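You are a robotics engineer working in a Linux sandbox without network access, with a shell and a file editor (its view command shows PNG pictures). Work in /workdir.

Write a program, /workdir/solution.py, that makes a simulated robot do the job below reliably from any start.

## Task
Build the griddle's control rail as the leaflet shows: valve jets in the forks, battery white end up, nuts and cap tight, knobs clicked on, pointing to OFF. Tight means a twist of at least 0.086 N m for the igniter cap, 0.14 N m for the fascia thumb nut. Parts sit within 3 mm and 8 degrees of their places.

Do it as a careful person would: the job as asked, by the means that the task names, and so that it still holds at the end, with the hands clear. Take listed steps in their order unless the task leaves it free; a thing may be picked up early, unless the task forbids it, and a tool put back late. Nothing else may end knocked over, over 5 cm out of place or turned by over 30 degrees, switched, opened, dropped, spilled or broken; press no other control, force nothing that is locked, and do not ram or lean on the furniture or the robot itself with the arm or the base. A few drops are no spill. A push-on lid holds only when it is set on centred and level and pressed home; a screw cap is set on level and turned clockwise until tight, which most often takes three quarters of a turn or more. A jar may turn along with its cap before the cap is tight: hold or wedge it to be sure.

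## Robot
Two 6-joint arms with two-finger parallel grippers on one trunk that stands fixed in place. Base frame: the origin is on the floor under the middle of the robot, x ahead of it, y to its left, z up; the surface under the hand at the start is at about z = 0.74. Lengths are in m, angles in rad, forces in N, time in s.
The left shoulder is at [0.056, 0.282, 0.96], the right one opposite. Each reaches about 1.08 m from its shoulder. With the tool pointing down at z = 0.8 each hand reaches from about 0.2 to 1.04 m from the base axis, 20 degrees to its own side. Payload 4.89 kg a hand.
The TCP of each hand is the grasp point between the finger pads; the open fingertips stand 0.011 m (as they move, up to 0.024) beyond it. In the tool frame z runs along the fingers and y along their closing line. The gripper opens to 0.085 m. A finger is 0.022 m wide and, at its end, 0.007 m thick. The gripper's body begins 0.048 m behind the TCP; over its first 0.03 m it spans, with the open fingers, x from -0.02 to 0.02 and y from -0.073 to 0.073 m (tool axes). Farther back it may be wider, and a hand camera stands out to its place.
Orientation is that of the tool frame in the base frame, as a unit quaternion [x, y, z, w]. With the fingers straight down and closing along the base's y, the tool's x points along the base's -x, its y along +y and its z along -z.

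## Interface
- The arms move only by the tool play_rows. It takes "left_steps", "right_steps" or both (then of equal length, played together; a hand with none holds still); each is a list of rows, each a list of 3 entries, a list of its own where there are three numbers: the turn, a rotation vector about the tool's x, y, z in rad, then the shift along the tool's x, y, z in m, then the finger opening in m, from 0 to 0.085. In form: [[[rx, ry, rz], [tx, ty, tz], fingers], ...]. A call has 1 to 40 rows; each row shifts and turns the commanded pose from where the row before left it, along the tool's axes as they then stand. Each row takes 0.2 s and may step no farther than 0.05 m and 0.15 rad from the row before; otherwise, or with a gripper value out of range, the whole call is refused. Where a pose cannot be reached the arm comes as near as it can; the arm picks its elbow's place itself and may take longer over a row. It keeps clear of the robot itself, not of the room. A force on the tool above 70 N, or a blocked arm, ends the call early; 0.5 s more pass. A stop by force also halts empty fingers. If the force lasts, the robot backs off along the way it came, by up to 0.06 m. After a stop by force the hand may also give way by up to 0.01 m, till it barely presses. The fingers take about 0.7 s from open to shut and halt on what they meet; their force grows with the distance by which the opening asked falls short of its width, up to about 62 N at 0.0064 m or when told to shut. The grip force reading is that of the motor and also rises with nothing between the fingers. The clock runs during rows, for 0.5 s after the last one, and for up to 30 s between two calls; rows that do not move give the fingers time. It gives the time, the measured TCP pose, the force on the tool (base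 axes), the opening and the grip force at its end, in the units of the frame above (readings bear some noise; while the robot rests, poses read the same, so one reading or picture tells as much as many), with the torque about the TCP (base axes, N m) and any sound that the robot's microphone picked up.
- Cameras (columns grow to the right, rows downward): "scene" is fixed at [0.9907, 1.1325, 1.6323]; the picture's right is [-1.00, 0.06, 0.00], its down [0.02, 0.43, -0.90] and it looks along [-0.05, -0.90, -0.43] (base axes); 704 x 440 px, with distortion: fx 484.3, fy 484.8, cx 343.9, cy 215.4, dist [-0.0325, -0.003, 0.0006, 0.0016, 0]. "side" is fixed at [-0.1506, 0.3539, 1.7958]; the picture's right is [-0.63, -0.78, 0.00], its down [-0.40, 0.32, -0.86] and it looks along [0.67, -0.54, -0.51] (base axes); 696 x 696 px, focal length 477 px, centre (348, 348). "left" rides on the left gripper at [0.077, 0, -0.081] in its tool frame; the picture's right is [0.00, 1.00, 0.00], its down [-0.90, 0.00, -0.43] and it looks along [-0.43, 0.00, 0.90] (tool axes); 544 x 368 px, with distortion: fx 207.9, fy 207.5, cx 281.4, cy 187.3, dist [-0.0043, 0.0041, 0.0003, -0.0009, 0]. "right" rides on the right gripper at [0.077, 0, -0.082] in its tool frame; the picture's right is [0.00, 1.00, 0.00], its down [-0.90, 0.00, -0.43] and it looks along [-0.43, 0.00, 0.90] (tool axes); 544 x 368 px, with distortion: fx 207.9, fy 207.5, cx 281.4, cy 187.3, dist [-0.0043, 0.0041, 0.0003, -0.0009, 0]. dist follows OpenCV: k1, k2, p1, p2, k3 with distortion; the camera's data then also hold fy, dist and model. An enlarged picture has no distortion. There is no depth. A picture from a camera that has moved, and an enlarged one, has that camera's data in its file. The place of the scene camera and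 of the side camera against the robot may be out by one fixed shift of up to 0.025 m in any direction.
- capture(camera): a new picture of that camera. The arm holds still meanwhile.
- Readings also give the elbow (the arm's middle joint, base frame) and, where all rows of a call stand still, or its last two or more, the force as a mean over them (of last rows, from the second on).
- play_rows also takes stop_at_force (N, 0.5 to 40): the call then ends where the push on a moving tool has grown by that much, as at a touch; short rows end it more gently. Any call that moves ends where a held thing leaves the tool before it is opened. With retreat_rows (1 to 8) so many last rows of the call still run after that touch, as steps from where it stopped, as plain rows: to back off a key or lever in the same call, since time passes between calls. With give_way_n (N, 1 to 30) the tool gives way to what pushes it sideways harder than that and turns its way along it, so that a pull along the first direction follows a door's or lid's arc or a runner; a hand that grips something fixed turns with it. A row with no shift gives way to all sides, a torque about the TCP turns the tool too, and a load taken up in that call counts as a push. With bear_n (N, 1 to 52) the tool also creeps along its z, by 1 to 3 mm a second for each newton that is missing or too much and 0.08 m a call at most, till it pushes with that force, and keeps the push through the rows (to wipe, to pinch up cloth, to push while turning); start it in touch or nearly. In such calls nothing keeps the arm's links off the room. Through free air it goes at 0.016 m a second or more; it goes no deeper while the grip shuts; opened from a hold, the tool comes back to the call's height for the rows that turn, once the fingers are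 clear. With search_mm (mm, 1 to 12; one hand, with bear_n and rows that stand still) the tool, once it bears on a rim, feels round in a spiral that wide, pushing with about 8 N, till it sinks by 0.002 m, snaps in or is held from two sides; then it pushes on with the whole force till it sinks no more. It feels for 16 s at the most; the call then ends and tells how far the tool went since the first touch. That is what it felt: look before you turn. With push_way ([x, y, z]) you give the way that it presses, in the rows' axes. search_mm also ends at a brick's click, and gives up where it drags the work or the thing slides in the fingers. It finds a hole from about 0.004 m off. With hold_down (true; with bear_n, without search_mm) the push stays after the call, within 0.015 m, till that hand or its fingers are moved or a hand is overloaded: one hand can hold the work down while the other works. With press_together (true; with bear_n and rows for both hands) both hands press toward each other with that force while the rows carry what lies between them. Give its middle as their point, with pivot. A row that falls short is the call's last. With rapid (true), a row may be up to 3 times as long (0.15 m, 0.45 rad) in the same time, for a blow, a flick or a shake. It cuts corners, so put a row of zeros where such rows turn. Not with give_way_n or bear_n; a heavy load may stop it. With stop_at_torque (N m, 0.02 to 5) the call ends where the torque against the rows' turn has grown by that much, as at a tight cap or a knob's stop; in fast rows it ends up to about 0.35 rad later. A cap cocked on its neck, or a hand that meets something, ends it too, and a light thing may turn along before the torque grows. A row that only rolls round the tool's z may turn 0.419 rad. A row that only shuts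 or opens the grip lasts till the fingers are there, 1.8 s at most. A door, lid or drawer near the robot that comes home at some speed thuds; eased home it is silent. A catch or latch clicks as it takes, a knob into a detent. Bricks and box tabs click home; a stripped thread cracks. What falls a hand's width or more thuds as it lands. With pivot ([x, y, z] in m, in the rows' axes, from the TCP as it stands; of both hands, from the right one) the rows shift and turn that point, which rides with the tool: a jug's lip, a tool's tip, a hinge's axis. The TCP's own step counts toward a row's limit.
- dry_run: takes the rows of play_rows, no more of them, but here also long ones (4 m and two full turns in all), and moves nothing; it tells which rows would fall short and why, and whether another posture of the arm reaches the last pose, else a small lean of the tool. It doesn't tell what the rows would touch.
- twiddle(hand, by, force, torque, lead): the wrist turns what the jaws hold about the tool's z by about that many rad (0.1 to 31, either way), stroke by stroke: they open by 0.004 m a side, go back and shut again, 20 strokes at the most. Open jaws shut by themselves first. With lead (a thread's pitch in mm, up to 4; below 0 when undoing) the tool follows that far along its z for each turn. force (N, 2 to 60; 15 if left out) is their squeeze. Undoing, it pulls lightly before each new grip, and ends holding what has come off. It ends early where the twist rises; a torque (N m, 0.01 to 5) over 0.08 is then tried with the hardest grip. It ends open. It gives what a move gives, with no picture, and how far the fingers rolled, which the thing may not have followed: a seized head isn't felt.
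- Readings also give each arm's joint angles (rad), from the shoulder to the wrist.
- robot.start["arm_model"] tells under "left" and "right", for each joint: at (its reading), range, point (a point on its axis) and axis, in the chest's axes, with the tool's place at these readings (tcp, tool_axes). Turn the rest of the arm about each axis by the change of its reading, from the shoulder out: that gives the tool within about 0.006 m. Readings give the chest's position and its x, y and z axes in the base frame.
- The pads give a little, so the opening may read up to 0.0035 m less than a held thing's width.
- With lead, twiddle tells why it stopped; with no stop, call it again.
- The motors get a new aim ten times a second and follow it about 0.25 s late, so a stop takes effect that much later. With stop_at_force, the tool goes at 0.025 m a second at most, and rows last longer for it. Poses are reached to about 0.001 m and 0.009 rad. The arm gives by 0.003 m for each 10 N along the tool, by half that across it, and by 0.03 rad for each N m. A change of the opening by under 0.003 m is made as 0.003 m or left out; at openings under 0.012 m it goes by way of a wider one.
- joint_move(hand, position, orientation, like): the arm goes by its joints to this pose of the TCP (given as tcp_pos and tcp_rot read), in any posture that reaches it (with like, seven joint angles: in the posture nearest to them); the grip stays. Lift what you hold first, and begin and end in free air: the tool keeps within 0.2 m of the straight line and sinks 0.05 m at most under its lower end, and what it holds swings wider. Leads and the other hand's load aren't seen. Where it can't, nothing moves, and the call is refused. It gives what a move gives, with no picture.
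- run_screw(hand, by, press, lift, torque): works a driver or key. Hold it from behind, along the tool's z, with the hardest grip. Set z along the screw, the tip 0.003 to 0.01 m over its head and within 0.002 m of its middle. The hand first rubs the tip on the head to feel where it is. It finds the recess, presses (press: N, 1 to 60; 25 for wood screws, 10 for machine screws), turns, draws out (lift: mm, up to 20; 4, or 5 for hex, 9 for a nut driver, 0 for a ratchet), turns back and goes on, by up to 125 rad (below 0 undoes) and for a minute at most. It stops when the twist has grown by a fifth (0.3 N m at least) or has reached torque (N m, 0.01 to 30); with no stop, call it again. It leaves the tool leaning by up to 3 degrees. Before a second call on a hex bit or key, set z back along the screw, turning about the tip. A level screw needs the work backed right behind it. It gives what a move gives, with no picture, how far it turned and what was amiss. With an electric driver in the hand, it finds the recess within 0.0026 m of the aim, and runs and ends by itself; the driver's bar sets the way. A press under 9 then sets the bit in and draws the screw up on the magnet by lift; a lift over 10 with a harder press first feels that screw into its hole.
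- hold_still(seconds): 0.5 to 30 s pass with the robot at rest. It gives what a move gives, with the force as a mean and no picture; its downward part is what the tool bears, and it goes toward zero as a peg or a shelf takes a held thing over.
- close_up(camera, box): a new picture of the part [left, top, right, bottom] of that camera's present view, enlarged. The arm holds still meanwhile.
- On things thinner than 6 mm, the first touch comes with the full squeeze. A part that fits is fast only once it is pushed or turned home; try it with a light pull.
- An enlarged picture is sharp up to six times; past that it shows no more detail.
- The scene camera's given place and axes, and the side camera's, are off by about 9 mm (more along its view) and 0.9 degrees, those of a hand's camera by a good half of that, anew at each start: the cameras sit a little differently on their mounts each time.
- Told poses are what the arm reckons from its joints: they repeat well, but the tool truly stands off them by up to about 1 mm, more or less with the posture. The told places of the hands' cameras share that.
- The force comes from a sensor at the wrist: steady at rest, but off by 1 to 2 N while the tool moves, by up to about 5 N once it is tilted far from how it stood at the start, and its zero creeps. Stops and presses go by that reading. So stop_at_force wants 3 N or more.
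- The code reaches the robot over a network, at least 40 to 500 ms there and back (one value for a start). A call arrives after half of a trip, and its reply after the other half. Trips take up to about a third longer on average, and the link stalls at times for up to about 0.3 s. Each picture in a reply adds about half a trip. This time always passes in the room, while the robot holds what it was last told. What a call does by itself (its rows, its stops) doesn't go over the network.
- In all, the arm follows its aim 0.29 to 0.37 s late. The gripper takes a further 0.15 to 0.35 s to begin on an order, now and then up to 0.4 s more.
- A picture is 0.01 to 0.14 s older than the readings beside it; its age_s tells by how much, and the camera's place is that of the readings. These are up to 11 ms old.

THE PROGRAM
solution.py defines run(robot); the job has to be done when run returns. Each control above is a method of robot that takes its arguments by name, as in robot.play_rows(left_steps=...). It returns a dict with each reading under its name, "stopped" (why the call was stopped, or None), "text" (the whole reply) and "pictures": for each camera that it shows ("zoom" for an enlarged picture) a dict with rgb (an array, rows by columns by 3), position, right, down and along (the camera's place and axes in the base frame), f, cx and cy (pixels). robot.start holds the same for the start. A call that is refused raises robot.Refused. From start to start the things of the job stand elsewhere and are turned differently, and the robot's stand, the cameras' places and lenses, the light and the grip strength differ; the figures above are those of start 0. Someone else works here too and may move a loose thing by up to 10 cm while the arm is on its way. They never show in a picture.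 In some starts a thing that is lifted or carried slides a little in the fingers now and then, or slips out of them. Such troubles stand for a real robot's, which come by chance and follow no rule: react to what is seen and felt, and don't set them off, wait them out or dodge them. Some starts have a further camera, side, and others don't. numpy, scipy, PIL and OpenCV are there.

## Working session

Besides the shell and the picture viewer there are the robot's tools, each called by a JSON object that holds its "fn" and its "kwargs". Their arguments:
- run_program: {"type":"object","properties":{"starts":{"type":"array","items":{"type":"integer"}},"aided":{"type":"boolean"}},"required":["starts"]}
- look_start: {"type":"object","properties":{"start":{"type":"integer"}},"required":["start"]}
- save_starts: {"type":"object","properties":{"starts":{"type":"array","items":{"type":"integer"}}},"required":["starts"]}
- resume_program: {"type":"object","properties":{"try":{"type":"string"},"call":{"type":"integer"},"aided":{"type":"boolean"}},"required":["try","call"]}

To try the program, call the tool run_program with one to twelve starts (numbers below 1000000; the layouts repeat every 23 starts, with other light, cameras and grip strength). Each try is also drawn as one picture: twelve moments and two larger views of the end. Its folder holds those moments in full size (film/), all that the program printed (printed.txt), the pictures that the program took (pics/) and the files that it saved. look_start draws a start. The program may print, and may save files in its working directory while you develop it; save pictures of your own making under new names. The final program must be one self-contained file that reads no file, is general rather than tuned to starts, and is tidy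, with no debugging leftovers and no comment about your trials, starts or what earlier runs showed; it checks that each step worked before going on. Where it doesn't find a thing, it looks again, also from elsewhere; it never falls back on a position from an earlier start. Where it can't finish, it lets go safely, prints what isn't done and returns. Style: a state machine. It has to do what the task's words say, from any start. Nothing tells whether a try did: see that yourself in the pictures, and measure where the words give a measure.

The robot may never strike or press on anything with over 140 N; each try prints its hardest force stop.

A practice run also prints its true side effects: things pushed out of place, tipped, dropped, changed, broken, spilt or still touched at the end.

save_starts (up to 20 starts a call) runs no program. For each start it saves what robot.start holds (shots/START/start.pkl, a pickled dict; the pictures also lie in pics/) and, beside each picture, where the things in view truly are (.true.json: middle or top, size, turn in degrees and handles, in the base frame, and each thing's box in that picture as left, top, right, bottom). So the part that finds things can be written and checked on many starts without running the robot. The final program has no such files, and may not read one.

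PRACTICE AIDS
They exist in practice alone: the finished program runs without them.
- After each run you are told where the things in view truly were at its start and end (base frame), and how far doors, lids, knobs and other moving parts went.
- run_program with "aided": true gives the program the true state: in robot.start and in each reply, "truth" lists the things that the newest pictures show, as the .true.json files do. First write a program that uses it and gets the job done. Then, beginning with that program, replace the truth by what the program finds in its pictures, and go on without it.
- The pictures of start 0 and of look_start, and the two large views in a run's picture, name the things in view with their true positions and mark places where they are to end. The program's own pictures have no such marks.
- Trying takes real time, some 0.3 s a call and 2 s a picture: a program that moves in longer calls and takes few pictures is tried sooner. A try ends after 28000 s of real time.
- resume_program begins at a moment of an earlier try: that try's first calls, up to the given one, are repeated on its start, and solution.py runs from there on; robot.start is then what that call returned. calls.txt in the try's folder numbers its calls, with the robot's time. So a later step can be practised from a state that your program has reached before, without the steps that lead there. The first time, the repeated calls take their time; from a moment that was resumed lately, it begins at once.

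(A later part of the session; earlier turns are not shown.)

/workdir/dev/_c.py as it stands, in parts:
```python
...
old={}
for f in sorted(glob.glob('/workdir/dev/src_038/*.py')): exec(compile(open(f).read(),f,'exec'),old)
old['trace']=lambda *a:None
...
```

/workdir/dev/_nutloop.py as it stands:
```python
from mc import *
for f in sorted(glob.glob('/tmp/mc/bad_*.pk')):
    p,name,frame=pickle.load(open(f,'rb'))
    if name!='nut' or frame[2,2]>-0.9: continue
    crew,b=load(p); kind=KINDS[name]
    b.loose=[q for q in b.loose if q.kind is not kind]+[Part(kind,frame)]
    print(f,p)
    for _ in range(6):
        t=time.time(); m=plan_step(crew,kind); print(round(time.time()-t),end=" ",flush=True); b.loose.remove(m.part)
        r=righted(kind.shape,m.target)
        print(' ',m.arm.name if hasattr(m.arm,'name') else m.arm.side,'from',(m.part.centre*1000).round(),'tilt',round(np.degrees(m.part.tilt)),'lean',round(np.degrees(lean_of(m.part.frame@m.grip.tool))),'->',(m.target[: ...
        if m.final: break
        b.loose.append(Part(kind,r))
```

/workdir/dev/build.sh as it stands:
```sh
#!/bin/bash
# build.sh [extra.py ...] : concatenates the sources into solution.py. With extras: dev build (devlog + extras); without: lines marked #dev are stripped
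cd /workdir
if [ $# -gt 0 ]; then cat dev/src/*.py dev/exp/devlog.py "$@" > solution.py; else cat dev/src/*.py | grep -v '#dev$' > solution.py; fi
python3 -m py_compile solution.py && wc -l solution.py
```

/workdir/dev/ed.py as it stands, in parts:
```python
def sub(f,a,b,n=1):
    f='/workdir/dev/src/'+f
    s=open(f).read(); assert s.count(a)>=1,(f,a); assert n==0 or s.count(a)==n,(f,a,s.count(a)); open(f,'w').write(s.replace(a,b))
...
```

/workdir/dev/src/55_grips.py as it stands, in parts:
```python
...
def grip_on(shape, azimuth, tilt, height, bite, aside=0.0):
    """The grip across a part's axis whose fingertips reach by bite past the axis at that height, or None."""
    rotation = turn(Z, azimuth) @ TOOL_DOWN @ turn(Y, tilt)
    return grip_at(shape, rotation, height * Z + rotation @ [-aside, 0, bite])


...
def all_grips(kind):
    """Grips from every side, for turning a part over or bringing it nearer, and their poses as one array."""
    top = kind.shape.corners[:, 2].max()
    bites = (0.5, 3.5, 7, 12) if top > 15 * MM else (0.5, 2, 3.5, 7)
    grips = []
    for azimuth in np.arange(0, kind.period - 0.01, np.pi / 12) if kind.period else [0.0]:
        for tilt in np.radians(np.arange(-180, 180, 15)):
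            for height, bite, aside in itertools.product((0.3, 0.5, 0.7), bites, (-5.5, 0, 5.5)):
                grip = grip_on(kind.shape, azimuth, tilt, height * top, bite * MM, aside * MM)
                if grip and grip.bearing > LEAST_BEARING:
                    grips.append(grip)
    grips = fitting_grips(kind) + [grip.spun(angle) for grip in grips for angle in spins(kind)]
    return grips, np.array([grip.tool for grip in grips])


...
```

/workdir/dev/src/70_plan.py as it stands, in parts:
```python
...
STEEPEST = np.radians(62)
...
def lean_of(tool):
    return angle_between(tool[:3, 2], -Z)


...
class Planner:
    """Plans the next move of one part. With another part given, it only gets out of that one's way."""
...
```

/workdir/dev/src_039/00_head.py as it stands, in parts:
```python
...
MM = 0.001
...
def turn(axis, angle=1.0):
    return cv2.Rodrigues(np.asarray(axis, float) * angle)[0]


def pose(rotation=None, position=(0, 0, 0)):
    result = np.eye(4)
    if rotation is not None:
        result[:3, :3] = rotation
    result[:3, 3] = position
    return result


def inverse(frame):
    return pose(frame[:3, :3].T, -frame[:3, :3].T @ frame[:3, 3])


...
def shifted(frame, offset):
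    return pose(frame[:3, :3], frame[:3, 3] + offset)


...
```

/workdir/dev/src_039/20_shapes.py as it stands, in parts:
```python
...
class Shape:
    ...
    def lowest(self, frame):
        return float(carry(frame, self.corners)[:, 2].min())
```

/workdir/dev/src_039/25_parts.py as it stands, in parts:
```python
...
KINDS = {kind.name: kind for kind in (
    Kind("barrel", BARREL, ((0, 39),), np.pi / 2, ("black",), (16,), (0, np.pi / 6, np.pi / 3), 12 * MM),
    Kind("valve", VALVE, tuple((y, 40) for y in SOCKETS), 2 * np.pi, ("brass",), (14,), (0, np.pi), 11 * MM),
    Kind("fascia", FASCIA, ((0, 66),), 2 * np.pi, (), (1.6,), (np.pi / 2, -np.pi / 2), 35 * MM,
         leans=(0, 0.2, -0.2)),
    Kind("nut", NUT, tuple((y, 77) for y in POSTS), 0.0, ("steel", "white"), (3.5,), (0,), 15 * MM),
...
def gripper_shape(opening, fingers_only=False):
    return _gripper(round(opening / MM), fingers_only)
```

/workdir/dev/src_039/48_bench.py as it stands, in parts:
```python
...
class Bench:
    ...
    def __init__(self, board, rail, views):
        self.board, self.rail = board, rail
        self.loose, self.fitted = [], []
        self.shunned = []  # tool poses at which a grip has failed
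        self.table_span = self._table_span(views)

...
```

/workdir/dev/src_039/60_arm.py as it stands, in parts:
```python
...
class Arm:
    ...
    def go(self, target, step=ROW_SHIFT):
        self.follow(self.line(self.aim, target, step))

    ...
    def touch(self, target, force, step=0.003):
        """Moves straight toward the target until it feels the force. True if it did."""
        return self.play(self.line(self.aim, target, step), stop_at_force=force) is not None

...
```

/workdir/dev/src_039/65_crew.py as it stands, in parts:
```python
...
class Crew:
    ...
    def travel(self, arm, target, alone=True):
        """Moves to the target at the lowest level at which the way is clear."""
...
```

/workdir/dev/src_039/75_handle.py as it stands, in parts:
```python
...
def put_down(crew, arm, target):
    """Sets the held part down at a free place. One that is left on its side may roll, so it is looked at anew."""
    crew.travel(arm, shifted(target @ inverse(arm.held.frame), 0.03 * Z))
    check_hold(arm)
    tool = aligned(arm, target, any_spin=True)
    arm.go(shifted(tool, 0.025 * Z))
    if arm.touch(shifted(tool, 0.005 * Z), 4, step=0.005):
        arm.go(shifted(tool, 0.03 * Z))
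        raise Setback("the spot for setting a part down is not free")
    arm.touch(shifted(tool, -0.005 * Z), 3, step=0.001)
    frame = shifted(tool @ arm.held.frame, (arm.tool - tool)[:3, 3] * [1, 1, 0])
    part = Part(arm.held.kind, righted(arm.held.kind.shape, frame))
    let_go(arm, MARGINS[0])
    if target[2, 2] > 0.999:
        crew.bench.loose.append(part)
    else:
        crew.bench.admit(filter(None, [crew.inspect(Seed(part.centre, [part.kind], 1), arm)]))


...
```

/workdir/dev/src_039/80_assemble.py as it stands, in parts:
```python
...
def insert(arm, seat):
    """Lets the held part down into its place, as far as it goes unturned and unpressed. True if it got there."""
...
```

```bash
cd /workdir/dev; python3 - <<'E'
import sys; sys.path.insert(0,'/workdir/dev')
from ed import *
sub('75_handle.py','''    crew.travel(arm, shifted(target @ inverse(arm.held.frame), 0.03 * Z))
''','''    planned = target @ inverse(arm.held.frame)
    crew.travel(arm, shifted(planned, 0.03 * Z))
''')
sub('75_handle.py','''    if arm.touch(shifted(tool, 0.005 * Z), 4, step=0.005):
        arm.go(shifted(tool, 0.03 * Z))
''','''    if arm.touch(shifted(tool, 0.005 * Z), 6, step=0.005):
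        crew.bench.shunned.append(planned)
        arm.go(shifted(tool, 0.03 * Z))
''')
sub('48_bench.py','# tool poses at which a grip has failed','# tool poses at which taking or setting down a part has failed')
E
sed -i 's/src_038/src_039/' _c.py; OMP_NUM_THREADS=1 timeout 570 python3 -u _c.py > /tmp/c.txt 2>&1; python3 - <<'E'
L=open('/tmp/c.txt').read().split('\n')
import re
for i in range(0,len(L)-2,3):
    a,b=[re.sub(r' \d+s$','',x[6:]) for x in L[i+1:i+3]]
    print(L[i], 'same' if a==b else '\n'+L[i+1]+'\n'+L[i+2])
E
```

```text
22 039_start183 
  old v v [valve 4.0 0° 0.764,-0.014] [valve 4.0 0° 0.764,-0.092] v v haul f n [nut 4.0 30° 0.745,0.108] n b [cap 4.0 44° 0.745,-0.029] [cap 4.0 47° 0.758,-0.017] c k k [knob 4.0 20° 0.758,-0.129] k [knob 4.0 10° 0.771,-0.105] k 27s
  new v v [valve 4.0 0° 0.764,-0.014] [valve 4.0 0° 0.764,-0.092] v v haul f n [nut 4.0 45° 0.745,0.108] n b [cap 4.0 44° 0.745,-0.029] [cap 4.0 47° 0.758,-0.017] c k k [knob 4.0 20° 0.758,-0.129] k [knob 4.0 10° 0.771,-0.105] k 28s
19 039_start180 same
17 039_start178 same
16 039_start177 same
14 039_start175 same
10 039_start171 same
8 039_start169 same
6 039_start167 same
4 039_start165 same
3 039_start164 same
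1 039_start162 same
0 039_start161 same
12 038_start150 same
7 038_start145 same
5 038_start143 
  old v v v v f n [nut 4.0 30° 0.685,-0.040] n b c k k k [knob 4.0 15° 0.711,-0.178] k 1s
  new v v v v f n [nut 4.0 45° 0.685,-0.040] n b c k k k [knob 4.0 15° 0.711,-0.178] k 1s
2 038_start117 same
20 037_start135 same
15 037_start130 same
21 033_start113 same
18 033_start110 same
13 033_start105 same
11 033_start103 same
9 033_start101 same
```

```bash
cd /workdir/dev; cat > _nutloop3.py <<'E'
from mc import *
kind=KINDS['nut']; shape=kind.shape
frame=pose(turn(Y,np.pi/2)); frame=shifted(frame,-shape.lowest(frame)*Z)
top=shape.corners[:,2].max()
P=Planner.__new__(Planner); P.kind=kind
out=[]
for az in (0,np.pi):
 for tilt in np.radians(np.arange(-180,180,15)):
  for height,bite,aside in itertools.product((0.3,0.5,0.7),(0.5,2,3.5,7,12),(-5.5,0,5.5)):
    g=grip_on(shape,az,tilt,height*top,bite*MM,aside*MM)
    if not g or g.bearing<4.5e-3: continue
    t=frame@g.tool; ln=lean_of(t)
    if not ln<STEEPEST: continue
    shut=gripper_shape(g.width); gr=shut.lowest(t)*1000
    rest=P.rest(g,0); lo=shut.lowest(rest@g.tool)*1000; th=lean_of(rest@g.tool)
    cost=max(ln,th)+0.2*(ln+th)-60*min(g.bearing,0.012)
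    if gr>1.2 and lo>-1 and th<STEEPEST: out.append((cost,f'tilt {np.degrees(tilt):.0f} h {height} bite {bite} aside {aside} lean {np.degrees(ln):.0f} bearing {g.bearing*1000:.1f} ground {gr:.1f} lowest {lo:.1f} cam {t[2,0]:.2f}'))
for c,s in sorted(out)[:22]: print(round(c,2),s)
E
python3 _nutloop3.py 0 0
```

```text
0.72 tilt -45 h 0.7 bite 2 aside 0 lean 45 bearing 6.4 ground 1.5 lowest 0.2 cam 0.71
0.72 tilt 45 h 0.7 bite 2 aside 0 lean 45 bearing 6.4 ground 1.5 lowest 0.2 cam -0.71
0.78 tilt 60 h 0.3 bite 0.5 aside -5.5 lean 30 bearing 9.6 ground 2.0 lowest -1.0 cam -0.50
0.87 tilt 60 h 0.5 bite 0.5 aside -5.5 lean 30 bearing 8.1 ground 2.0 lowest 1.7 cam -0.50
0.96 tilt -30 h 0.7 bite 2 aside -5.5 lean 60 bearing 6.6 ground 4.9 lowest -0.5 cam 0.87
1.05 tilt 60 h 0.7 bite 0.5 aside -5.5 lean 30 bearing 5.2 ground 2.0 lowest 4.4 cam -0.50
1.05 tilt 60 h 0.7 bite 0.5 aside 0 lean 30 bearing 5.2 ground 4.7 lowest -0.3 cam -0.50
1.06 tilt -30 h 0.7 bite 0.5 aside -5.5 lean 60 bearing 5.0 ground 5.6 lowest 0.8 cam 0.87
```

```bash
cd /workdir/dev; python3 - <<'E'
import sys; sys.path.insert(0,'/workdir/dev')
from ed import *
sub('55_grips.py','''    bites = (0.5, 3.5, 7, 12) if top > 15 * MM else (0.5, 2, 3.5, 7)
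    grips = []
''','''    grips = []
''')
sub('55_grips.py','''        for tilt in np.radians(np.arange(-180, 180, 15)):
''','''        for tilt in np.radians(np.arange(-180, 180, 15)):
            scant = top < 15 * MM and abs(tilt) > 2  # a low part that stands on its head leaves little to take
            bites = (0.5, 2, 3.5, 7) if scant else (0.5, 3.5, 7, 12)
''')
E
(OMP_NUM_THREADS=1 timeout 570 python3 -u _nutloop.py 0 0 > /tmp/n.txt 2>&1 &) ; OMP_NUM_THREADS=1 timeout 570 python3 -u _c.py > /tmp/c.txt 2>&1; python3 - <<'E'
L=open('/tmp/c.txt').read().split('\n')
import re
for i in range(0,len(L)-2,3):
    a,b=[re.sub(r' \d+s$','',x[6:]) for x in L[i+1:i+3]]
    print(L[i], 'same' if a==b else '\n'+L[i+1]+'\n'+L[i+2])
E
sleep 120; cat /tmp/n.txt
```

```text
22 039_start183 same
19 039_start180 same
17 039_start178 same
16 039_start177 same
14 039_start175 same
10 039_start171 same
8 039_start169 same
6 039_start167 same
4 039_start165 same
3 039_start164 same
1 039_start162 same
0 039_start161 same
12 038_start150 same
7 038_start145 same
5 038_start143 same
2 038_start117 same
20 037_start135 same
15 037_start130 same
21 033_start113 same
18 033_start110 same
13 033_start105 same
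11 033_start103 same
9 033_start101 same
/tmp/mc/bad_0_1798515798.pk /workdir/runs/037_start135/state6.pk
34   -1 from [ 768. -143.  758.] tilt 180 lean 30 -> [ 757. -175.  770.] tilt 90 lean 60 righted 90 0.004 False
1   -1 from [ 757. -168.  770.] tilt 90 lean 33 -> [ 757. -168.  754.] tilt 0 lean 60 righted 0 0.004 False
0   1 from [ 757. -168.  762.] tilt 0 lean 0 -> [845. 179. 829.] tilt 0 lean 0 righted 0 0.004 True
/tmp/mc/bad_0_1798515873.pk /workdir/runs/038_start150/state7.pk
21   -1 from [590. -25. 746.] tilt 180 lean 45 -> [682. -72. 767.] tilt 90 lean 45 righted 90 0.0025 False
0   -1 from [682. -80. 767.] tilt 90 lean 45 -> [694. -92. 754.] tilt 0 lean 45 righted 0 0.004 False
0   -1 from [694. -92. 762.] tilt 0 lean 0 -> [ 793. -162.  829.] tilt 0 lean 0 righted 0 0.004 True
/tmp/mc/bad_0_1798515989.pk /workdir/runs/039_start167/state7.pk
172   -1 from [ 717. -199.  759.] tilt 180 lean 45 -> [ 712. -182.  768.] tilt 90 lean 45 righted 90 0.004 False
25   -1 from [ 719. -178.  768.] tilt 90 lean 21 -> [ 682. -171.  764.] tilt 90 lean 15 righted 90 0.004 False
1   -1 from [ 682. -178.  764.] tilt 90 lean 30 -> [ 682. -178.  756.] tilt 0 lean 60 righted 0 0.004 False
0   -1 from [ 682. -178.  764.] tilt 0 lean 0 -> [795.  78. 830.] tilt 0 lean 0 righted 0 0.004 True
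/tmp/mc/bad_1_1798515664.pk /workdir/runs/037_start135/state6.pk
52   1 from [ 783. -209.  758.] tilt 180 lean 45 -> [ 725. -226.  767.] tilt 90 lean 45 righted 90 0.004 False
1   -1 from [ 732. -230.  767.] tilt 90 lean 30 -> [ 744. -230.  754.] tilt 0 lean 60 righted 0 0.004 False
0   -1 from [ 744. -230.  762.] tilt 0 lean 0 -> [ 844. -211.  829.] tilt 0 lean 0 righted 0 0.004 True
```

```bash
cd /workdir/dev; ./build.sh; python3 lint.py; cp -r src src_041; grep -n "#" ../solution.py | grep -v "^[0-9]*:# ---" | cut -c1-170; sed -n 1,60p ../solution.py
```

```text
2867 solution.py
unused arg click_home _seat
undefined []
27:# Rigid geometry
101:# Kinematics
205:# Materials. A colour is (log red/green, log blue/green, log lightness) beside the grey of the board;
206:# each material has one or more shades, given as a colour and its spread.
243:# Shapes: unions of convex solids, with points along their edges and on their faces
272:    bevelled: bool = False  # a box whose bevels are too narrow to count as faces
426:# The parts. Each frame has its origin under the part's middle; on the finished rail all frames are
427:# parallel, with x toward the forks and y toward the gas inlet.
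498:    places: tuple      # the (y, z) of each one on the finished rail
499:    period: float      # the turn about its axis that leaves it the same, or zero if any turn does
500:    telltales: tuple   # the materials that give it away in a picture
501:    fingertips: tuple  # how far down it the fingers may reach to put it in its place
502:    azimuths: tuple    # and from which sides
503:    entry: float       # how far above its place it first meets its counterpart
504:    drop: float = 0.0  # how far above its place it is let go
505:    leans: tuple = (0,)  # how far the tool may lean against its axis
506:    standing: tuple = (0,)  # the tilts at which it may be let go to end up standing
507:    lying: float = np.pi / 2  # its tilt when it lies on its side
579:# Cameras
680:# Fitting shapes to the edges in pictures
832:# Finding the board and the rail, and measuring the cameras against them
990:# The bench: what is known to be where
999:        self.shunned = []  # tool poses at which taking or setting down a part has failed
1098:# Finding loose parts
1103:SEED_DOUBT = 24 * MM  # how far from its seed a part's middle may be
1187:        tones -= 0.7 * cv2.GaussianBlur(tones, (0, 0), 2)  # so that soft shadows count less than true edges
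1198:        layers[self.DIRECTIONS + MATERIALS.index("steel")] = 0  # steel mirrors what is round it
1282:    if shape is FASCIA:  # its edges say enough, unless it may be mistaken by one dial
1345:    if not best.kind.period:  # a round part's frame gets a level y axis, along which the fingers can close
1441:# Grips, and the room they need
1505:            scant = top < 15 * MM and abs(tilt) > 2  # a low part that stands on its head leaves little to take
1622:# Arms
1641:        self.held = None  # a part, with its pose in the tool's frame
1642:        self.off_centre = 0.0  # how far along the tool's y the camera shows the middle between the fingers
1643:        self.heard = ""  # the sounds since the fingers last took hold
1782:# Both arms together: moving about and looking round
1790:# Distance, heading, slant and lean of the views from which a camera is measured against the rail.
1958:# Planning how a part gets from where it lies to its place
2164:# Picking parts up and setting them down
2314:# Where one hand cannot reach the fascia's middle, both hands bring it nearer: their shut fingers
2315:# lean forward and press on its ends
2459:# Putting parts in their places
2463:# How high over its seat a part may come to rest before it is screwed or pressed home.
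2465:# A thread's pitch and its length, and the twist that counts as tight.
2678:# The job
2691:        self.stage = Stage.LOOSE  # how far the part of that move has come
2692:        self.unchecked = None  # that part, while it is taken to be in its place but has not been seen there
2693:        self.setbacks = self.attempts = self.moves = 0  # since a part was last fitted
2700:            except Exception as setback:  # a refused call or a picture that fits nothing counts as one too
"""Builds the griddle's control rail in the order of its leaflet.

Lengths are in metres, except in the shape tables, which are in millimetres.
A pose is a 4 x 4 matrix in the robot's base frame.
"""
import enum
import functools
import itertools
from dataclasses import dataclass

import cv2
import numpy as np
from scipy import ndimage
from scipy.spatial import ConvexHull, cKDTree
from scipy.spatial.transform import Rotation

HANDS = ("left", "right")
MM = 0.001
X, Y, Z = np.eye(3)


class Setback(Exception):
    """A step did not work; the state machine looks again and retries it."""


# --------------------------------------------------------------------------
# Rigid geometry
# --------------------------------------------------------------------------

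def unit(vector):
    return vector / max(np.linalg.norm(vector), 1e-12)


def turn(axis, angle=1.0):
    return cv2.Rodrigues(np.asarray(axis, float) * angle)[0]


def pose(rotation=None, position=(0, 0, 0)):
    result = np.eye(4)
    if rotation is not None:
        result[:3, :3] = rotation
    result[:3, 3] = position
    return result


def inverse(frame):
    return pose(frame[:3, :3].T, -frame[:3, :3].T @ frame[:3, 3])


def carry(frame, points):
    return np.asarray(points) @ frame[:3, :3].T + frame[:3, 3]


def shifted(frame, offset):
    return pose(frame[:3, :3], frame[:3, 3] + offset)


def turn_between(start, end):
    """The rotation vector, in the axes of start, that leads to end."""
    return Rotation.from_matrix(start[:3, :3].T @ end[:3, :3]).as_rotvec()
```

{"fn": "run_program", "kwargs": {"starts": [184,185,186,187,188,189,190,191,192,193,194,195], "aided": false}}

```text
start 184: the program ran to its end; ended at 1226 s after 478 calls; force stops 0; side effects: none; picture: runs/041_start184/film.png
truly, at the start (base frame, m): gas valve middle [0.934, 0.297, 0.783], turned -42.0 degrees; gas valve middle [0.751, 0.214, 0.783], turned 58.0 degrees; gas valve middle [0.658, 0.285, 0.783], turned 84.0 degrees; gas valve middle [0.839, 0.268, 0.783], turned 95.0 degrees; igniter barrel middle [0.699, 0.148, 0.778], turned -30.0 degrees; igniter battery middle [0.636, 0.017, 0.765], turned -115.0 degrees; control fascia middle [0.925, -0.065, 0.757], turned -90.0 degrees; burner knob middle [0.744, -0.505, 0.753], turned 88.0 degrees; burner knob middle [0.67, -0.471, 0.765], turned 120.0 degrees; burner knob middle [0.894, -0.357, 0.765], turned -160.0 degrees; burner knob middle [0.772, -0.454, 0.765], turned -91.0 degrees; igniter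 cap middle [0.608, -0.164, 0.754], turned -98.0 degrees; fascia thumb nut middle [0.631, -0.22, 0.747], turned 64.0 degrees; fascia thumb nut middle [0.67, -0.247, 0.759], turned -84.0 degrees
truly, at the end (base frame, m): gas valve middle [0.809, 0.015, 0.823], turned -90.0 degrees; gas valve middle [0.809, -0.21, 0.823], turned -90.0 degrees; gas valve middle [0.809, 0.08, 0.823], turned -90.0 degrees; gas valve middle [0.809, -0.144, 0.823], turned -89.0 degrees; igniter barrel middle [0.794, -0.065, 0.818], turned -92.0 degrees; igniter battery middle [0.794, -0.064, 0.829], turned -132.0 degrees; control fascia middle [0.794, -0.064, 0.824], turned -90.0 degrees; burner knob middle [0.795, -0.145, 0.846], turned -91.0 degrees; burner knob middle [0.795, 0.08, 0.846], turned -89.0 degrees; burner knob middle [0.795, -0.21, 0.846], turned -90.0 degrees; burner knob middle [0.795, 0.015, 0.846], turned -89.0 degrees; igniter cap middle [0.794, -0.065, 0.848], turned -132.0 degrees; fascia thumb nut middle [0.794, 0.13, 0.837], turned 77.0 degrees; fascia thumb nut middle [0.794, -0.26, 0.837], turned -96.0 degrees
pick: the fingers did not close well on the nut
The control rail is built.

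start 185: the program ran to its end; ended at 1288 s after 505 calls; force stops 0; side effects: none; picture: runs/041_start185/film.png
truly, at the start (base frame, m): gas valve middle [0.713, 0.313, 0.783], turned 74.0 degrees; gas valve middle [0.97, 0.321, 0.783], turned -27.0 degrees; gas valve middle [0.731, 0.172, 0.783], turned 88.0 degrees; gas valve middle [0.915, 0.395, 0.783], turned -11.0 degrees; igniter barrel middle [0.804, 0.339, 0.778], turned -104.0 degrees; igniter battery middle [0.657, -0.087, 0.765], turned 153.0 degrees; control fascia middle [0.975, -0.015, 0.757], turned -90.0 degrees; burner knob middle [0.669, -0.297, 0.753], turned -26.0 degrees; burner knob middle [0.781, -0.301, 0.765], turned 13.0 degrees; burner knob middle [0.934, -0.371, 0.765], turned 159.0 degrees; burner knob middle [0.84, -0.405, 0.765], turned -80.0 degrees; igniter cap middle [0.709, -0.062, 0.766], turned -108.0 degrees; fascia thumb nut middle [0.657, -0.028, 0.747], turned 150.0 degrees; fascia thumb nut middle [0.74, -0.2, 0.759], turned -90.0 degrees
truly, at the end (base frame, m): gas valve middle [0.859, 0.065, 0.823], turned -90.0 degrees; gas valve middle [0.859, 0.13, 0.823], turned -90.0 degrees; gas valve middle [0.86, -0.16, 0.823], turned -90.0 degrees; gas valve middle [0.86, -0.095, 0.823], turned -90.0 degrees; igniter barrel middle [0.845, -0.015, 0.818], turned 178.0 degrees; igniter battery middle [0.844, -0.015, 0.829], turned 144.0 degrees; control fascia middle [0.844, -0.014, 0.824], turned -90.0 degrees; burner knob middle [0.845, 0.13, 0.846], turned -91.0 degrees; burner knob middle [0.845, -0.16, 0.846], turned -91.0 degrees; burner knob middle [0.845, 0.065, 0.846], turned -90.0 degrees; burner knob middle [0.845, -0.095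, 0.846], turned -90.0 degrees; igniter cap middle [0.845, -0.015, 0.848], turned -149.0 degrees; fascia thumb nut middle [0.845, 0.18, 0.837], turned 152.0 degrees; fascia thumb nut middle [0.845, -0.21, 0.837], turned -127.0 degrees
pick: the fingers did not close well on the knob
The control rail is built.

start 186: the program ran to its end; ended at 1348 s after 521 calls; force stops 0; side effects: none; picture: runs/041_start186/film.png
truly, at the start (base frame, m): gas valve middle [0.894, 0.22, 0.783], turned 30.0 degrees; gas valve middle [0.711, 0.277, 0.783], turned -176.0 degrees; gas valve middle [0.693, 0.104, 0.783], turned -55.0 degrees; gas valve middle [0.774, 0.275, 0.783], turned 21.0 degrees; igniter barrel middle [0.712, -0.026, 0.778], turned 55.0 degrees; igniter battery middle [0.708, -0.1, 0.777], turned 168.0 degrees; control fascia middle [0.925, -0.115, 0.757], turned -90.0 degrees; burner knob middle [0.662, -0.52, 0.765], turned -147.0 degrees; burner knob middle [0.703, -0.331, 0.765], turned -41.0 degrees; burner knob middle [0.876, -0.508, 0.765], turned -52.0 degrees; burner knob middle [0.919, -0.446, 0.765], turned 166.0 degrees; igniter cap middle [0.606, -0.162, 0.754], turned 72.0 degrees; fascia thumb nut middle [0.626, -0.086, 0.747], turned 157.0 degrees; fascia thumb nut middle [0.664, -0.011, 0.759], turned 77.0 degrees; gas rail middle [0.795, -0.102, 0.798], turned -90.0 degrees
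truly, at the end (base frame, m): gas valve middle [0.808, -0.034, 0.823], turned -88.0 degrees; gas valve middle [0.809, -0.259, 0.823], turned -90.0 degrees; gas valve middle [0.809, -0.194, 0.823], turned -90.0 degrees; gas valve middle [0.808, 0.031, 0.823], turned -90.0 degrees; igniter barrel middle [0.794, -0.114, 0.818], turned 88.0 degrees; igniter battery middle [0.794, -0.114, 0.829], turned 165.0 degrees; control fascia middle [0.794, -0.114, 0.824], turned -90.0 degrees; burner knob middle [0.794, -0.194, 0.846], turned -88.0 degrees; burner knob middle [0.794, 0.031, 0.846], turned -90.0 degrees; burner knob middle [0.795, -0.259, 0.846], turned -89.0 degrees; burner knob middle [0.794, -0.034, 0.846], turned -90.0 degrees; igniter cap middle [0.794, -0.114, 0.848], turned 38.0 degrees; fascia thumb nut middle [0.795, -0.309, 0.837], turned 120.0 degrees; fascia thumb nut middle [0.793, 0.081, 0.837], turned 57.0 degrees
pick: the barrel is not where it was
line_up: the valve slipped from the fingers
The control rail is built.

start 187: the program ran to its end; ended at 1704 s after 584 calls; force stops 0; side effects: none; picture: runs/041_start187/film.png
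truly, at the start (base frame, m): gas valve middle [0.663, 0.076, 0.783], turned 102.0 degrees; gas valve middle [0.927, 0.276, 0.783], turned 121.0 degrees; gas valve middle [0.658, 0.382, 0.783], turned 136.0 degrees; gas valve middle [0.813, 0.291, 0.767], turned 68.0 degrees; igniter barrel middle [0.655, 0.305, 0.778], turned -13.0 degrees; igniter battery middle [0.617, -0.027, 0.765], turned -152.0 degrees; control fascia middle [0.925, -0.015, 0.757], turned -90.0 degrees; burner knob middle [0.606, -0.292, 0.753], turned -108.0 degrees; burner knob middle [0.774, -0.468, 0.753], turned 156.0 degrees; burner knob middle [0.869, -0.33, 0.765], turned 99.0 degrees; burner knob middle [0.755, -0.292, 0.765], turned 135.0 degrees; igniter cap middle [0.599, -0.113, 0.754], turned 24.0 degrees; fascia thumb nut middle [0.636, 0.018, 0.75], turned -92.0 degrees; fascia thumb nut middle [0.657, -0.195, 0.759], turned 117.0 degrees; gas rail middle [0.795, -0.002, 0.798], turned -90.0 degrees; griddle board middle [0.81, -0.015, 0.753], turned -90.0 degrees
truly, at the end (base frame, m): gas valve middle [0.808, 0.13, 0.823], turned -90.0 degrees; gas valve middle [0.809, 0.065, 0.823], turned -91.0 degrees; gas valve middle [0.809, -0.095, 0.823], turned -90.0 degrees; gas valve middle [0.809, -0.159, 0.823], turned -89.0 degrees; igniter barrel middle [0.794, -0.015, 0.818], turned -2.0 degrees; igniter battery middle [0.793, -0.014, 0.829], turned -155.0 degrees; control fascia middle [0.793, -0.015, 0.824], turned -90.0 degrees; burner knob middle [0.794, 0.13, 0.846], turned -91.0 degrees; burner knob middle [0.794, 0.065, 0.846], turned -91.0 degrees; burner knob middle [0.795, -0.159, 0.846], turned -89.0 degrees; burner knob middle [0.795, -0.095, 0.846],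 turned -91.0 degrees; igniter cap middle [0.794, -0.015, 0.848], turned -177.0 degrees; fascia thumb nut middle [0.795, -0.21, 0.837], turned -31.0 degrees; fascia thumb nut middle [0.793, 0.18, 0.837], turned 131.0 degrees
pick: the fingers met something on the way to the valve
pick: the fingers did not close well on the nut
The control rail is built.

start 188: the program ran to its end; ended at 1266 s after 485 calls; force stops 0; side effects: none; picture: runs/041_start188/film.png
truly, at the start (base frame, m): gas valve middle [0.823, 0.279, 0.783], turned -121.0 degrees; gas valve middle [0.912, 0.191, 0.783], turned 61.0 degrees; gas valve middle [0.67, 0.132, 0.783], turned 60.0 degrees; gas valve middle [0.763, 0.304, 0.783], turned -21.0 degrees; igniter barrel middle [0.735, 0.208, 0.778], turned 127.0 degrees; igniter battery middle [0.61, -0.146, 0.765], turned 130.0 degrees; control fascia middle [0.961, -0.076, 0.752], turned 92.0 degrees; burner knob middle [0.731, -0.557, 0.753], turned -93.0 degrees; burner knob middle [0.626, -0.457, 0.753], turned -29.0 degrees; burner knob middle [0.879, -0.45, 0.765], turned 141.0 degrees; burner knob middle [0.924, -0.38, 0.765], turned 175.0 degrees; igniter cap middle [0.617, -0.276, 0.754], turned 151.0 degrees; fascia thumb nut middle [0.624, -0.233, 0.747], turned 177.0 degrees; fascia thumb nut middle [0.69, -0.3, 0.759], turned -90.0 degrees; gas rail middle [0.795, -0.102, 0.798], turned -90.0 degrees
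truly, at the end (base frame, m): gas valve middle [0.811, -0.035, 0.823], turned -90.0 degrees; gas valve middle [0.81, -0.195, 0.823], turned -89.0 degrees; gas valve middle [0.81, -0.26, 0.823], turned -89.0 degrees; gas valve middle [0.811, 0.03, 0.823], turned -90.0 degrees; igniter barrel middle [0.796, -0.115, 0.818], turned 88.0 degrees; igniter battery middle [0.795, -0.115, 0.829], turned 136.0 degrees; control fascia middle [0.796, -0.114, 0.824], turned -90.0 degrees; burner knob middle [0.796, -0.26, 0.846], turned -89.0 degrees; burner knob middle [0.796, 0.03, 0.846], turned -90.0 degrees; burner knob middle [0.797, -0.035, 0.846], turned -90.0 degrees; burner knob middle [0.796, -0.195, 0.846], turned -89.0 degrees; igniter cap middle [0.796, -0.115, 0.848], turned 132.0 degrees; fascia thumb nut middle [0.796, 0.08, 0.837], turned -177.0 degrees; fascia thumb nut middle [0.795, -0.31, 0.837], turned -104.0 degrees
The control rail is built.

start 189: the program ran to its end; ended at 1657 s after 563 calls; force stops 0; side effects: none; picture: runs/041_start189/film.png
truly, at the start (base frame, m): gas valve middle [0.867, 0.33, 0.783], turned -144.0 degrees; gas valve middle [0.787, 0.327, 0.783], turned -76.0 degrees; gas valve middle [0.799, 0.423, 0.783], turned 154.0 degrees; gas valve middle [0.696, 0.154, 0.783], turned 75.0 degrees; igniter barrel middle [0.68, 0.243, 0.778], turned 150.0 degrees; igniter battery middle [0.635, -0.082, 0.765], turned -55.0 degrees; control fascia middle [0.902, 0.073, 0.757], turned 92.0 degrees; burner knob middle [0.617, -0.25, 0.753], turned 176.0 degrees; burner knob middle [0.72, -0.396, 0.76], turned -35.0 degrees; burner knob middle [0.753, -0.298, 0.765], turned -106.0 degrees; burner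 knob middle [0.839, -0.337, 0.765], turned 47.0 degrees; igniter cap middle [0.679, -0.089, 0.766], turned -41.0 degrees; fascia thumb nut middle [0.626, 0.006, 0.751], turned 92.0 degrees; fascia thumb nut middle [0.69, -0.15, 0.759], turned -90.0 degrees; gas rail middle [0.795, 0.048, 0.798], turned -90.0 degrees; griddle board middle [0.81, 0.035, 0.753], turned -90.0 degrees
truly, at the end (base frame, m): gas valve middle [0.811, 0.115, 0.823], turned -90.0 degrees; gas valve middle [0.811, 0.18, 0.823], turned -90.0 degrees; gas valve middle [0.811, -0.045, 0.823], turned -90.0 degrees; gas valve middle [0.811, -0.11, 0.823], turned -90.0 degrees; igniter barrel middle [0.796, 0.035, 0.818], turned 88.0 degrees; igniter battery middle [0.796, 0.035, 0.829], turned -68.0 degrees; control fascia middle [0.796, 0.036, 0.824], turned -90.0 degrees; burner knob middle [0.796, 0.18, 0.846], turned -90.0 degrees; burner knob middle [0.796, 0.115, 0.846], turned -91.0 degrees; burner knob middle [0.796, -0.045, 0.846], turned -90.0 degrees; burner knob middle [0.796, -0.11, 0.846], turned -89.0 degrees; igniter cap middle [0.796, 0.035, 0.848], turned -75.0 degrees; fascia thumb nut middle [0.796, -0.16, 0.837], turned -143.0 degrees; fascia thumb nut middle [0.795, 0.23, 0.837], turned -80.0 degrees
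line_up: the valve slipped from the fingers
set_down: the nut slipped from the fingers
line_up: the knob slipped from the fingers
The control rail is built.

start 190: the program ran to its end; ended at 1432 s after 508 calls; force stops 0; side effects: none; picture: runs/041_start190/film.png
truly, at the start (base frame, m): gas valve middle [0.868, 0.283, 0.783], turned -90.0 degrees; gas valve middle [0.645, 0.246, 0.783], turned 50.0 degrees; gas valve middle [0.739, 0.199, 0.783], turned 155.0 degrees; gas valve middle [0.942, 0.195, 0.783], turned 124.0 degrees; igniter barrel middle [0.686, 0.096, 0.778], turned -124.0 degrees; igniter battery middle [0.705, -0.135, 0.777], turned -97.0 degrees; control fascia middle [0.96, -0.139, 0.752], turned 90.0 degrees; burner knob middle [0.844, -0.529, 0.765], turned 13.0 degrees; burner knob middle [0.723, -0.388, 0.765], turned -2.0 degrees; burner knob middle [0.835, -0.391, 0.765], turned 92.0 degrees; burner knob middle [0.937, -0.407, 0.765], turned 131.0 degrees; igniter cap middle [0.624, -0.141, 0.754], turned 146.0 degrees; fascia thumb nut middle [0.653, -0.073, 0.759], turned -34.0 degrees; fascia thumb nut middle [0.69, -0.3, 0.759], turned -90.0 degrees; gas rail middle [0.795, -0.102, 0.798], turned -90.0 degrees; griddle board middle [0.81, -0.115, 0.753], turned -90.0 degrees
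truly, at the end (base frame, m): gas valve middle [0.811, 0.03, 0.823], turned -90.0 degrees; gas valve middle [0.811, -0.26, 0.823], turned -90.0 degrees; gas valve middle [0.811, -0.036, 0.823], turned -90.0 degrees; gas valve middle [0.811, -0.195, 0.823], turned -90.0 degrees; igniter barrel middle [0.796, -0.115, 0.818], turned -2.0 degrees; igniter battery middle [0.795, -0.115, 0.829], turned -101.0 degrees; control fascia middle [0.797, -0.116, 0.824], turned -90.0 degrees; burner knob middle [0.797, 0.03, 0.846], turned -91.0 degrees; burner knob middle [0.797, -0.195, 0.846], turned -90.0 degrees; burner knob middle [0.797, -0.261, 0.846], turned -90.0 degrees; burner knob middle [0.797, -0.036, 0.846], turned -89.0 degrees; igniter cap middle [0.796, -0.115, 0.848], turned 110.0 degrees; fascia thumb nut middle [0.796, -0.31, 0.837], turned -62.0 degrees; fascia thumb nut middle [0.796, 0.08, 0.837], turned -80.0 degrees
line_up: the barrel slipped from the fingers
The control rail is built.

start 191: the program ran to its end; ended at 1379 s after 567 calls; force stops 0; side effects: none; picture: runs/041_start191/film.png
truly, at the start (base frame, m): gas valve middle [0.722, 0.266, 0.783], turned -127.0 degrees; gas valve middle [0.929, 0.216, 0.783], turned -61.0 degrees; gas valve middle [0.765, 0.17, 0.783], turned -119.0 degrees; gas valve middle [0.674, 0.154, 0.783], turned 110.0 degrees; igniter barrel middle [0.654, 0.039, 0.778], turned 44.0 degrees; igniter battery middle [0.876, -0.074, 0.777], turned -5.0 degrees; control fascia middle [0.925, -0.115, 0.757], turned -90.0 degrees; burner knob middle [0.812, -0.558, 0.753], turned 122.0 degrees; burner knob middle [0.633, -0.407, 0.759], turned -35.0 degrees; burner knob middle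 [0.9, -0.456, 0.765], turned 0.0 degrees; burner knob middle [0.743, -0.377, 0.765], turned -67.0 degrees; igniter cap middle [0.607, -0.06, 0.754], turned 173.0 degrees; fascia thumb nut middle [0.634, -0.111, 0.749], turned -64.0 degrees; fascia thumb nut middle [0.677, -0.29, 0.759], turned 16.0 degrees; gas rail middle [0.795, -0.102, 0.798], turned -90.0 degrees; griddle board middle [0.81, -0.115, 0.753], turned -90.0 degrees
truly, at the end (base frame, m): gas valve middle [0.81, 0.03, 0.823], turned -90.0 degrees; gas valve middle [0.81, -0.195, 0.823], turned -90.0 degrees; gas valve middle [0.81, -0.035, 0.823], turned -90.0 degrees; gas valve middle [0.81, -0.26, 0.823], turned -90.0 degrees; igniter barrel middle [0.795, -0.115, 0.818], turned -2.0 degrees; igniter battery middle [0.795, -0.115, 0.829], turned 1.0 degrees; control fascia middle [0.795, -0.116, 0.824], turned -90.0 degrees; burner knob middle [0.796, -0.195, 0.846], turned -90.0 degrees; burner knob middle [0.796, -0.26, 0.846], turned -91.0 degrees; burner knob middle [0.796, -0.035, 0.846], turned -91.0 degrees; burner knob middle [0.796, 0.03, 0.846], turned -90.0 degrees; igniter cap middle [0.795, -0.115, 0.848], turned 134.0 degrees; fascia thumb nut middle [0.795, -0.31, 0.837], turned 97.0 degrees; fascia thumb nut middle [0.795, 0.08, 0.837], turned 7.0 degrees
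line_up: the valve slipped from the fingers
set_down: the nut slipped from the fingers
line_up: the nut slipped from the fingers
line_up: the knob slipped from the fingers
line_up: the knob slipped from the fingers
The control rail is built.

start 192: the program ran to its end; ended at 1367 s after 533 calls; force stops 0; side effects: none; picture: runs/041_start192/film.png
truly, at the start (base frame, m): gas valve middle [0.687, 0.22, 0.783], turned 64.0 degrees; gas valve middle [0.686, 0.152, 0.783], turned 178.0 degrees; gas valve middle [0.901, 0.172, 0.783], turned 99.0 degrees; gas valve middle [0.751, 0.234, 0.783], turned 8.0 degrees; igniter barrel middle [0.693, 0.097, 0.778], turned -3.0 degrees; igniter battery middle [0.87, -0.096, 0.777], turned 68.0 degrees; control fascia middle [0.925, -0.165, 0.757], turned -90.0 degrees; burner knob middle [0.839, -0.58, 0.765], turned 43.0 degrees; burner knob middle [0.705, -0.582, 0.765], turned 11.0 degrees; burner knob middle [0.766, -0.43, 0.765], turned -174.0 degrees; burner knob middle [0.934, -0.448, 0.765], turned -56.0 degrees; igniter cap middle [0.59, -0.308, 0.754], turned -155.0 degrees; fascia thumb nut middle [0.608, -0.234, 0.747], turned 20.0 degrees; fascia thumb nut middle [0.712, -0.344, 0.759], turned 130.0 degrees; gas rail middle [0.795, -0.152, 0.798], turned -90.0 degrees; griddle board middle [0.81, -0.165, 0.753], turned -90.0 degrees
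truly, at the end (base frame, m): gas valve middle [0.81, -0.245, 0.823], turned -90.0 degrees; gas valve middle [0.811, -0.31, 0.823], turned -90.0 degrees; gas valve middle [0.811, -0.02, 0.823], turned -90.0 degrees; gas valve middle [0.811, -0.085, 0.823], turned -90.0 degrees; igniter barrel middle [0.796, -0.165, 0.818], turned -92.0 degrees; igniter battery middle [0.796, -0.165, 0.829], turned 72.0 degrees; control fascia middle [0.797, -0.164, 0.824], turned -90.0 degrees; burner knob middle [0.796, -0.085, 0.846], turned -89.0 degrees; burner knob middle [0.796, -0.02, 0.846], turned -90.0 degrees; burner knob middle [0.796, -0.31, 0.846], turned -87.0 degrees; burner knob middle [0.796, -0.245, 0.846], turned -90.0 degrees; igniter cap middle [0.796, -0.165, 0.848], turned 120.0 degrees; fascia thumb nut middle [0.796, 0.03, 0.837], turned 14.0 degrees; fascia thumb nut middle [0.796, -0.36, 0.837], turned 116.0 degrees
line_up: the nut slipped from the fingers
pick: the fingers did not close well on the cap
The control rail is built.

start 193: the program ran to its end; ended at 1621 s after 568 calls; force stops 0; side effects: none; picture: runs/041_start193/film.png
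truly, at the start (base frame, m): gas valve middle [0.843, 0.263, 0.783], turned 150.0 degrees; gas valve middle [0.987, 0.218, 0.783], turned -131.0 degrees; gas valve middle [0.718, 0.269, 0.783], turned 102.0 degrees; gas valve middle [0.723, 0.098, 0.783], turned -133.0 degrees; igniter barrel middle [0.743, -0.001, 0.778], turned -13.0 degrees; igniter battery middle [0.671, -0.12, 0.765], turned 103.0 degrees; control fascia middle [0.975, -0.115, 0.757], turned -90.0 degrees; burner knob middle [0.775, -0.548, 0.759], turned 160.0 degrees; burner knob middle [0.678, -0.372, 0.758], turned -134.0 degrees; burner knob middle [0.829, -0.384, 0.765], turned -10.0 degrees; burner knob middle [0.917, -0.518, 0.765], turned 162.0 degrees; igniter cap middle [0.73, -0.119, 0.766], turned 31.0 degrees; fascia thumb nut middle [0.679, -0.289, 0.747], turned 61.0 degrees; fascia thumb nut middle [0.74, -0.3, 0.759], turned -90.0 degrees; gas rail middle [0.845, -0.102, 0.798], turned -90.0 degrees; griddle board middle [0.86, -0.115, 0.753], turned -90.0 degrees
truly, at the end (base frame, m): gas valve middle [0.86, 0.03, 0.823], turned -91.0 degrees; gas valve middle [0.86, -0.035, 0.823], turned -89.0 degrees; gas valve middle [0.86, -0.195, 0.823], turned -90.0 degrees; gas valve middle [0.86, -0.26, 0.823], turned -91.0 degrees; igniter barrel middle [0.845, -0.115, 0.818], turned -92.0 degrees; igniter battery middle [0.845, -0.115, 0.829], turned 98.0 degrees; control fascia middle [0.845, -0.114, 0.824], turned -90.0 degrees; burner knob middle [0.846, -0.26, 0.846], turned -90.0 degrees; burner knob middle [0.845, 0.03, 0.846], turned -90.0 degrees; burner knob middle [0.845, -0.195, 0.846], turned -90.0 degrees; burner knob middle [0.845, -0.035, 0.846], turned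 -90.0 degrees; igniter cap middle [0.845, -0.115, 0.848], turned 1.0 degrees; fascia thumb nut middle [0.845, 0.08, 0.837], turned -27.0 degrees; fascia thumb nut middle [0.845, -0.31, 0.837], turned -109.0 degrees
pick: the fascia is not where it was
pick: the fingers did not close well on the nut
The control rail is built.

start 194: the program ran to its end; ended at 1214 s after 437 calls; force stops 0; side effects: none; picture: runs/041_start194/film.png
truly, at the start (base frame, m): gas valve middle [0.674, -0.062, 0.783], turned -90.0 degrees; gas valve middle [0.739, 0.167, 0.783], turned 79.0 degrees; gas valve middle [0.66, 0.128, 0.783], turned 140.0 degrees; gas valve middle [0.907, 0.226, 0.783], turned -154.0 degrees; igniter barrel middle [0.796, 0.249, 0.778], turned -138.0 degrees; igniter battery middle [0.607, -0.235, 0.765], turned 130.0 degrees; control fascia middle [0.925, -0.165, 0.757], turned -90.0 degrees; burner knob middle [0.747, -0.594, 0.76], turned 8.0 degrees; burner knob middle [0.719, -0.42, 0.765], turned -74.0 degrees; burner knob middle [0.751, -0.497, 0.765], turned -82.0 degrees; burner knob middle [0.881, -0.453, 0.765], turned 21.0 degrees; igniter cap middle [0.695, -0.287, 0.766], turned -44.0 degrees; fascia thumb nut middle [0.617, -0.187, 0.747], turned -154.0 degrees; fascia thumb nut middle [0.69, -0.35, 0.759], turned -90.0 degrees; gas rail middle [0.795, -0.152, 0.798], turned -90.0 degrees
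truly, at the end (base frame, m): gas valve middle [0.811, -0.021, 0.823], turned -90.0 degrees; gas valve middle [0.811, -0.246, 0.823], turned -90.0 degrees; gas valve middle [0.811, -0.311, 0.823], turned -90.0 degrees; gas valve middle [0.811, -0.086, 0.823], turned -89.0 degrees; igniter barrel middle [0.796, -0.165, 0.818], turned 178.0 degrees; igniter battery middle [0.796, -0.165, 0.829], turned 144.0 degrees; control fascia middle [0.797, -0.166, 0.824], turned -90.0 degrees; burner knob middle [0.796, -0.311, 0.846], turned -90.0 degrees; burner knob middle [0.796, -0.245, 0.846], turned -91.0 degrees; burner knob middle [0.796, -0.086, 0.846], turned -90.0 degrees; burner knob middle [0.797, -0.021, 0.846], turned -89.0 degrees; igniter cap middle [0.796, -0.165, 0.848], turned -71.0 degrees; fascia thumb nut middle [0.796, 0.03, 0.837], turned 170.0 degrees; fascia thumb nut middle [0.796, -0.36, 0.837], turned -119.0 degrees
The control rail is built.

start 195: the program ran to its end; ended at 1307 s after 480 calls; force stops 0; side effects: none; picture: runs/041_start195/film.png
truly, at the start (base frame, m): gas valve middle [0.699, 0.133, 0.783], turned 98.0 degrees; gas valve middle [0.77, 0.239, 0.783], turned 126.0 degrees; gas valve middle [0.882, 0.306, 0.783], turned 107.0 degrees; gas valve middle [0.784, 0.322, 0.783], turned 103.0 degrees; igniter barrel middle [0.691, 0.329, 0.778], turned 4.0 degrees; igniter battery middle [0.62, 0.005, 0.747], turned 88.0 degrees; control fascia middle [0.947, -0.022, 0.757], turned 95.0 degrees; burner knob middle [0.677, -0.493, 0.761], turned -62.0 degrees; burner knob middle [0.634, -0.405, 0.759], turned 87.0 degrees; burner knob middle [0.789, -0.363, 0.765], turned -143.0 degrees;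 burner knob middle [0.891, -0.341, 0.765], turned -132.0 degrees; igniter cap middle [0.609, -0.076, 0.754], turned 83.0 degrees; fascia thumb nut middle [0.649, -0.123, 0.759], turned 2.0 degrees; fascia thumb nut middle [0.68, -0.268, 0.759], turned 35.0 degrees
truly, at the end (base frame, m): gas valve middle [0.811, -0.21, 0.823], turned -89.0 degrees; gas valve middle [0.81, 0.015, 0.823], turned -90.0 degrees; gas valve middle [0.811, -0.145, 0.823], turned -89.0 degrees; gas valve middle [0.81, 0.08, 0.823], turned -90.0 degrees; igniter barrel middle [0.795, -0.065, 0.818], turned -2.0 degrees; igniter battery middle [0.795, -0.065, 0.829], turned -66.0 degrees; control fascia middle [0.796, -0.065, 0.824], turned -90.0 degrees; burner knob middle [0.796, -0.21, 0.846], turned -91.0 degrees; burner knob middle [0.796, -0.145, 0.846], turned -89.0 degrees; burner knob middle [0.795, 0.08, 0.846], turned -90.0 degrees; burner knob middle [0.796, 0.015, 0.846], turned -90.0 degrees; igniter cap middle [0.795, -0.065, 0.848], turned 36.0 degrees; fascia thumb nut middle [0.795, 0.13, 0.837], turned -10.0 degrees; fascia thumb nut middle [0.796, -0.26, 0.837], turned 11.0 degrees
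The control rail is built.
```

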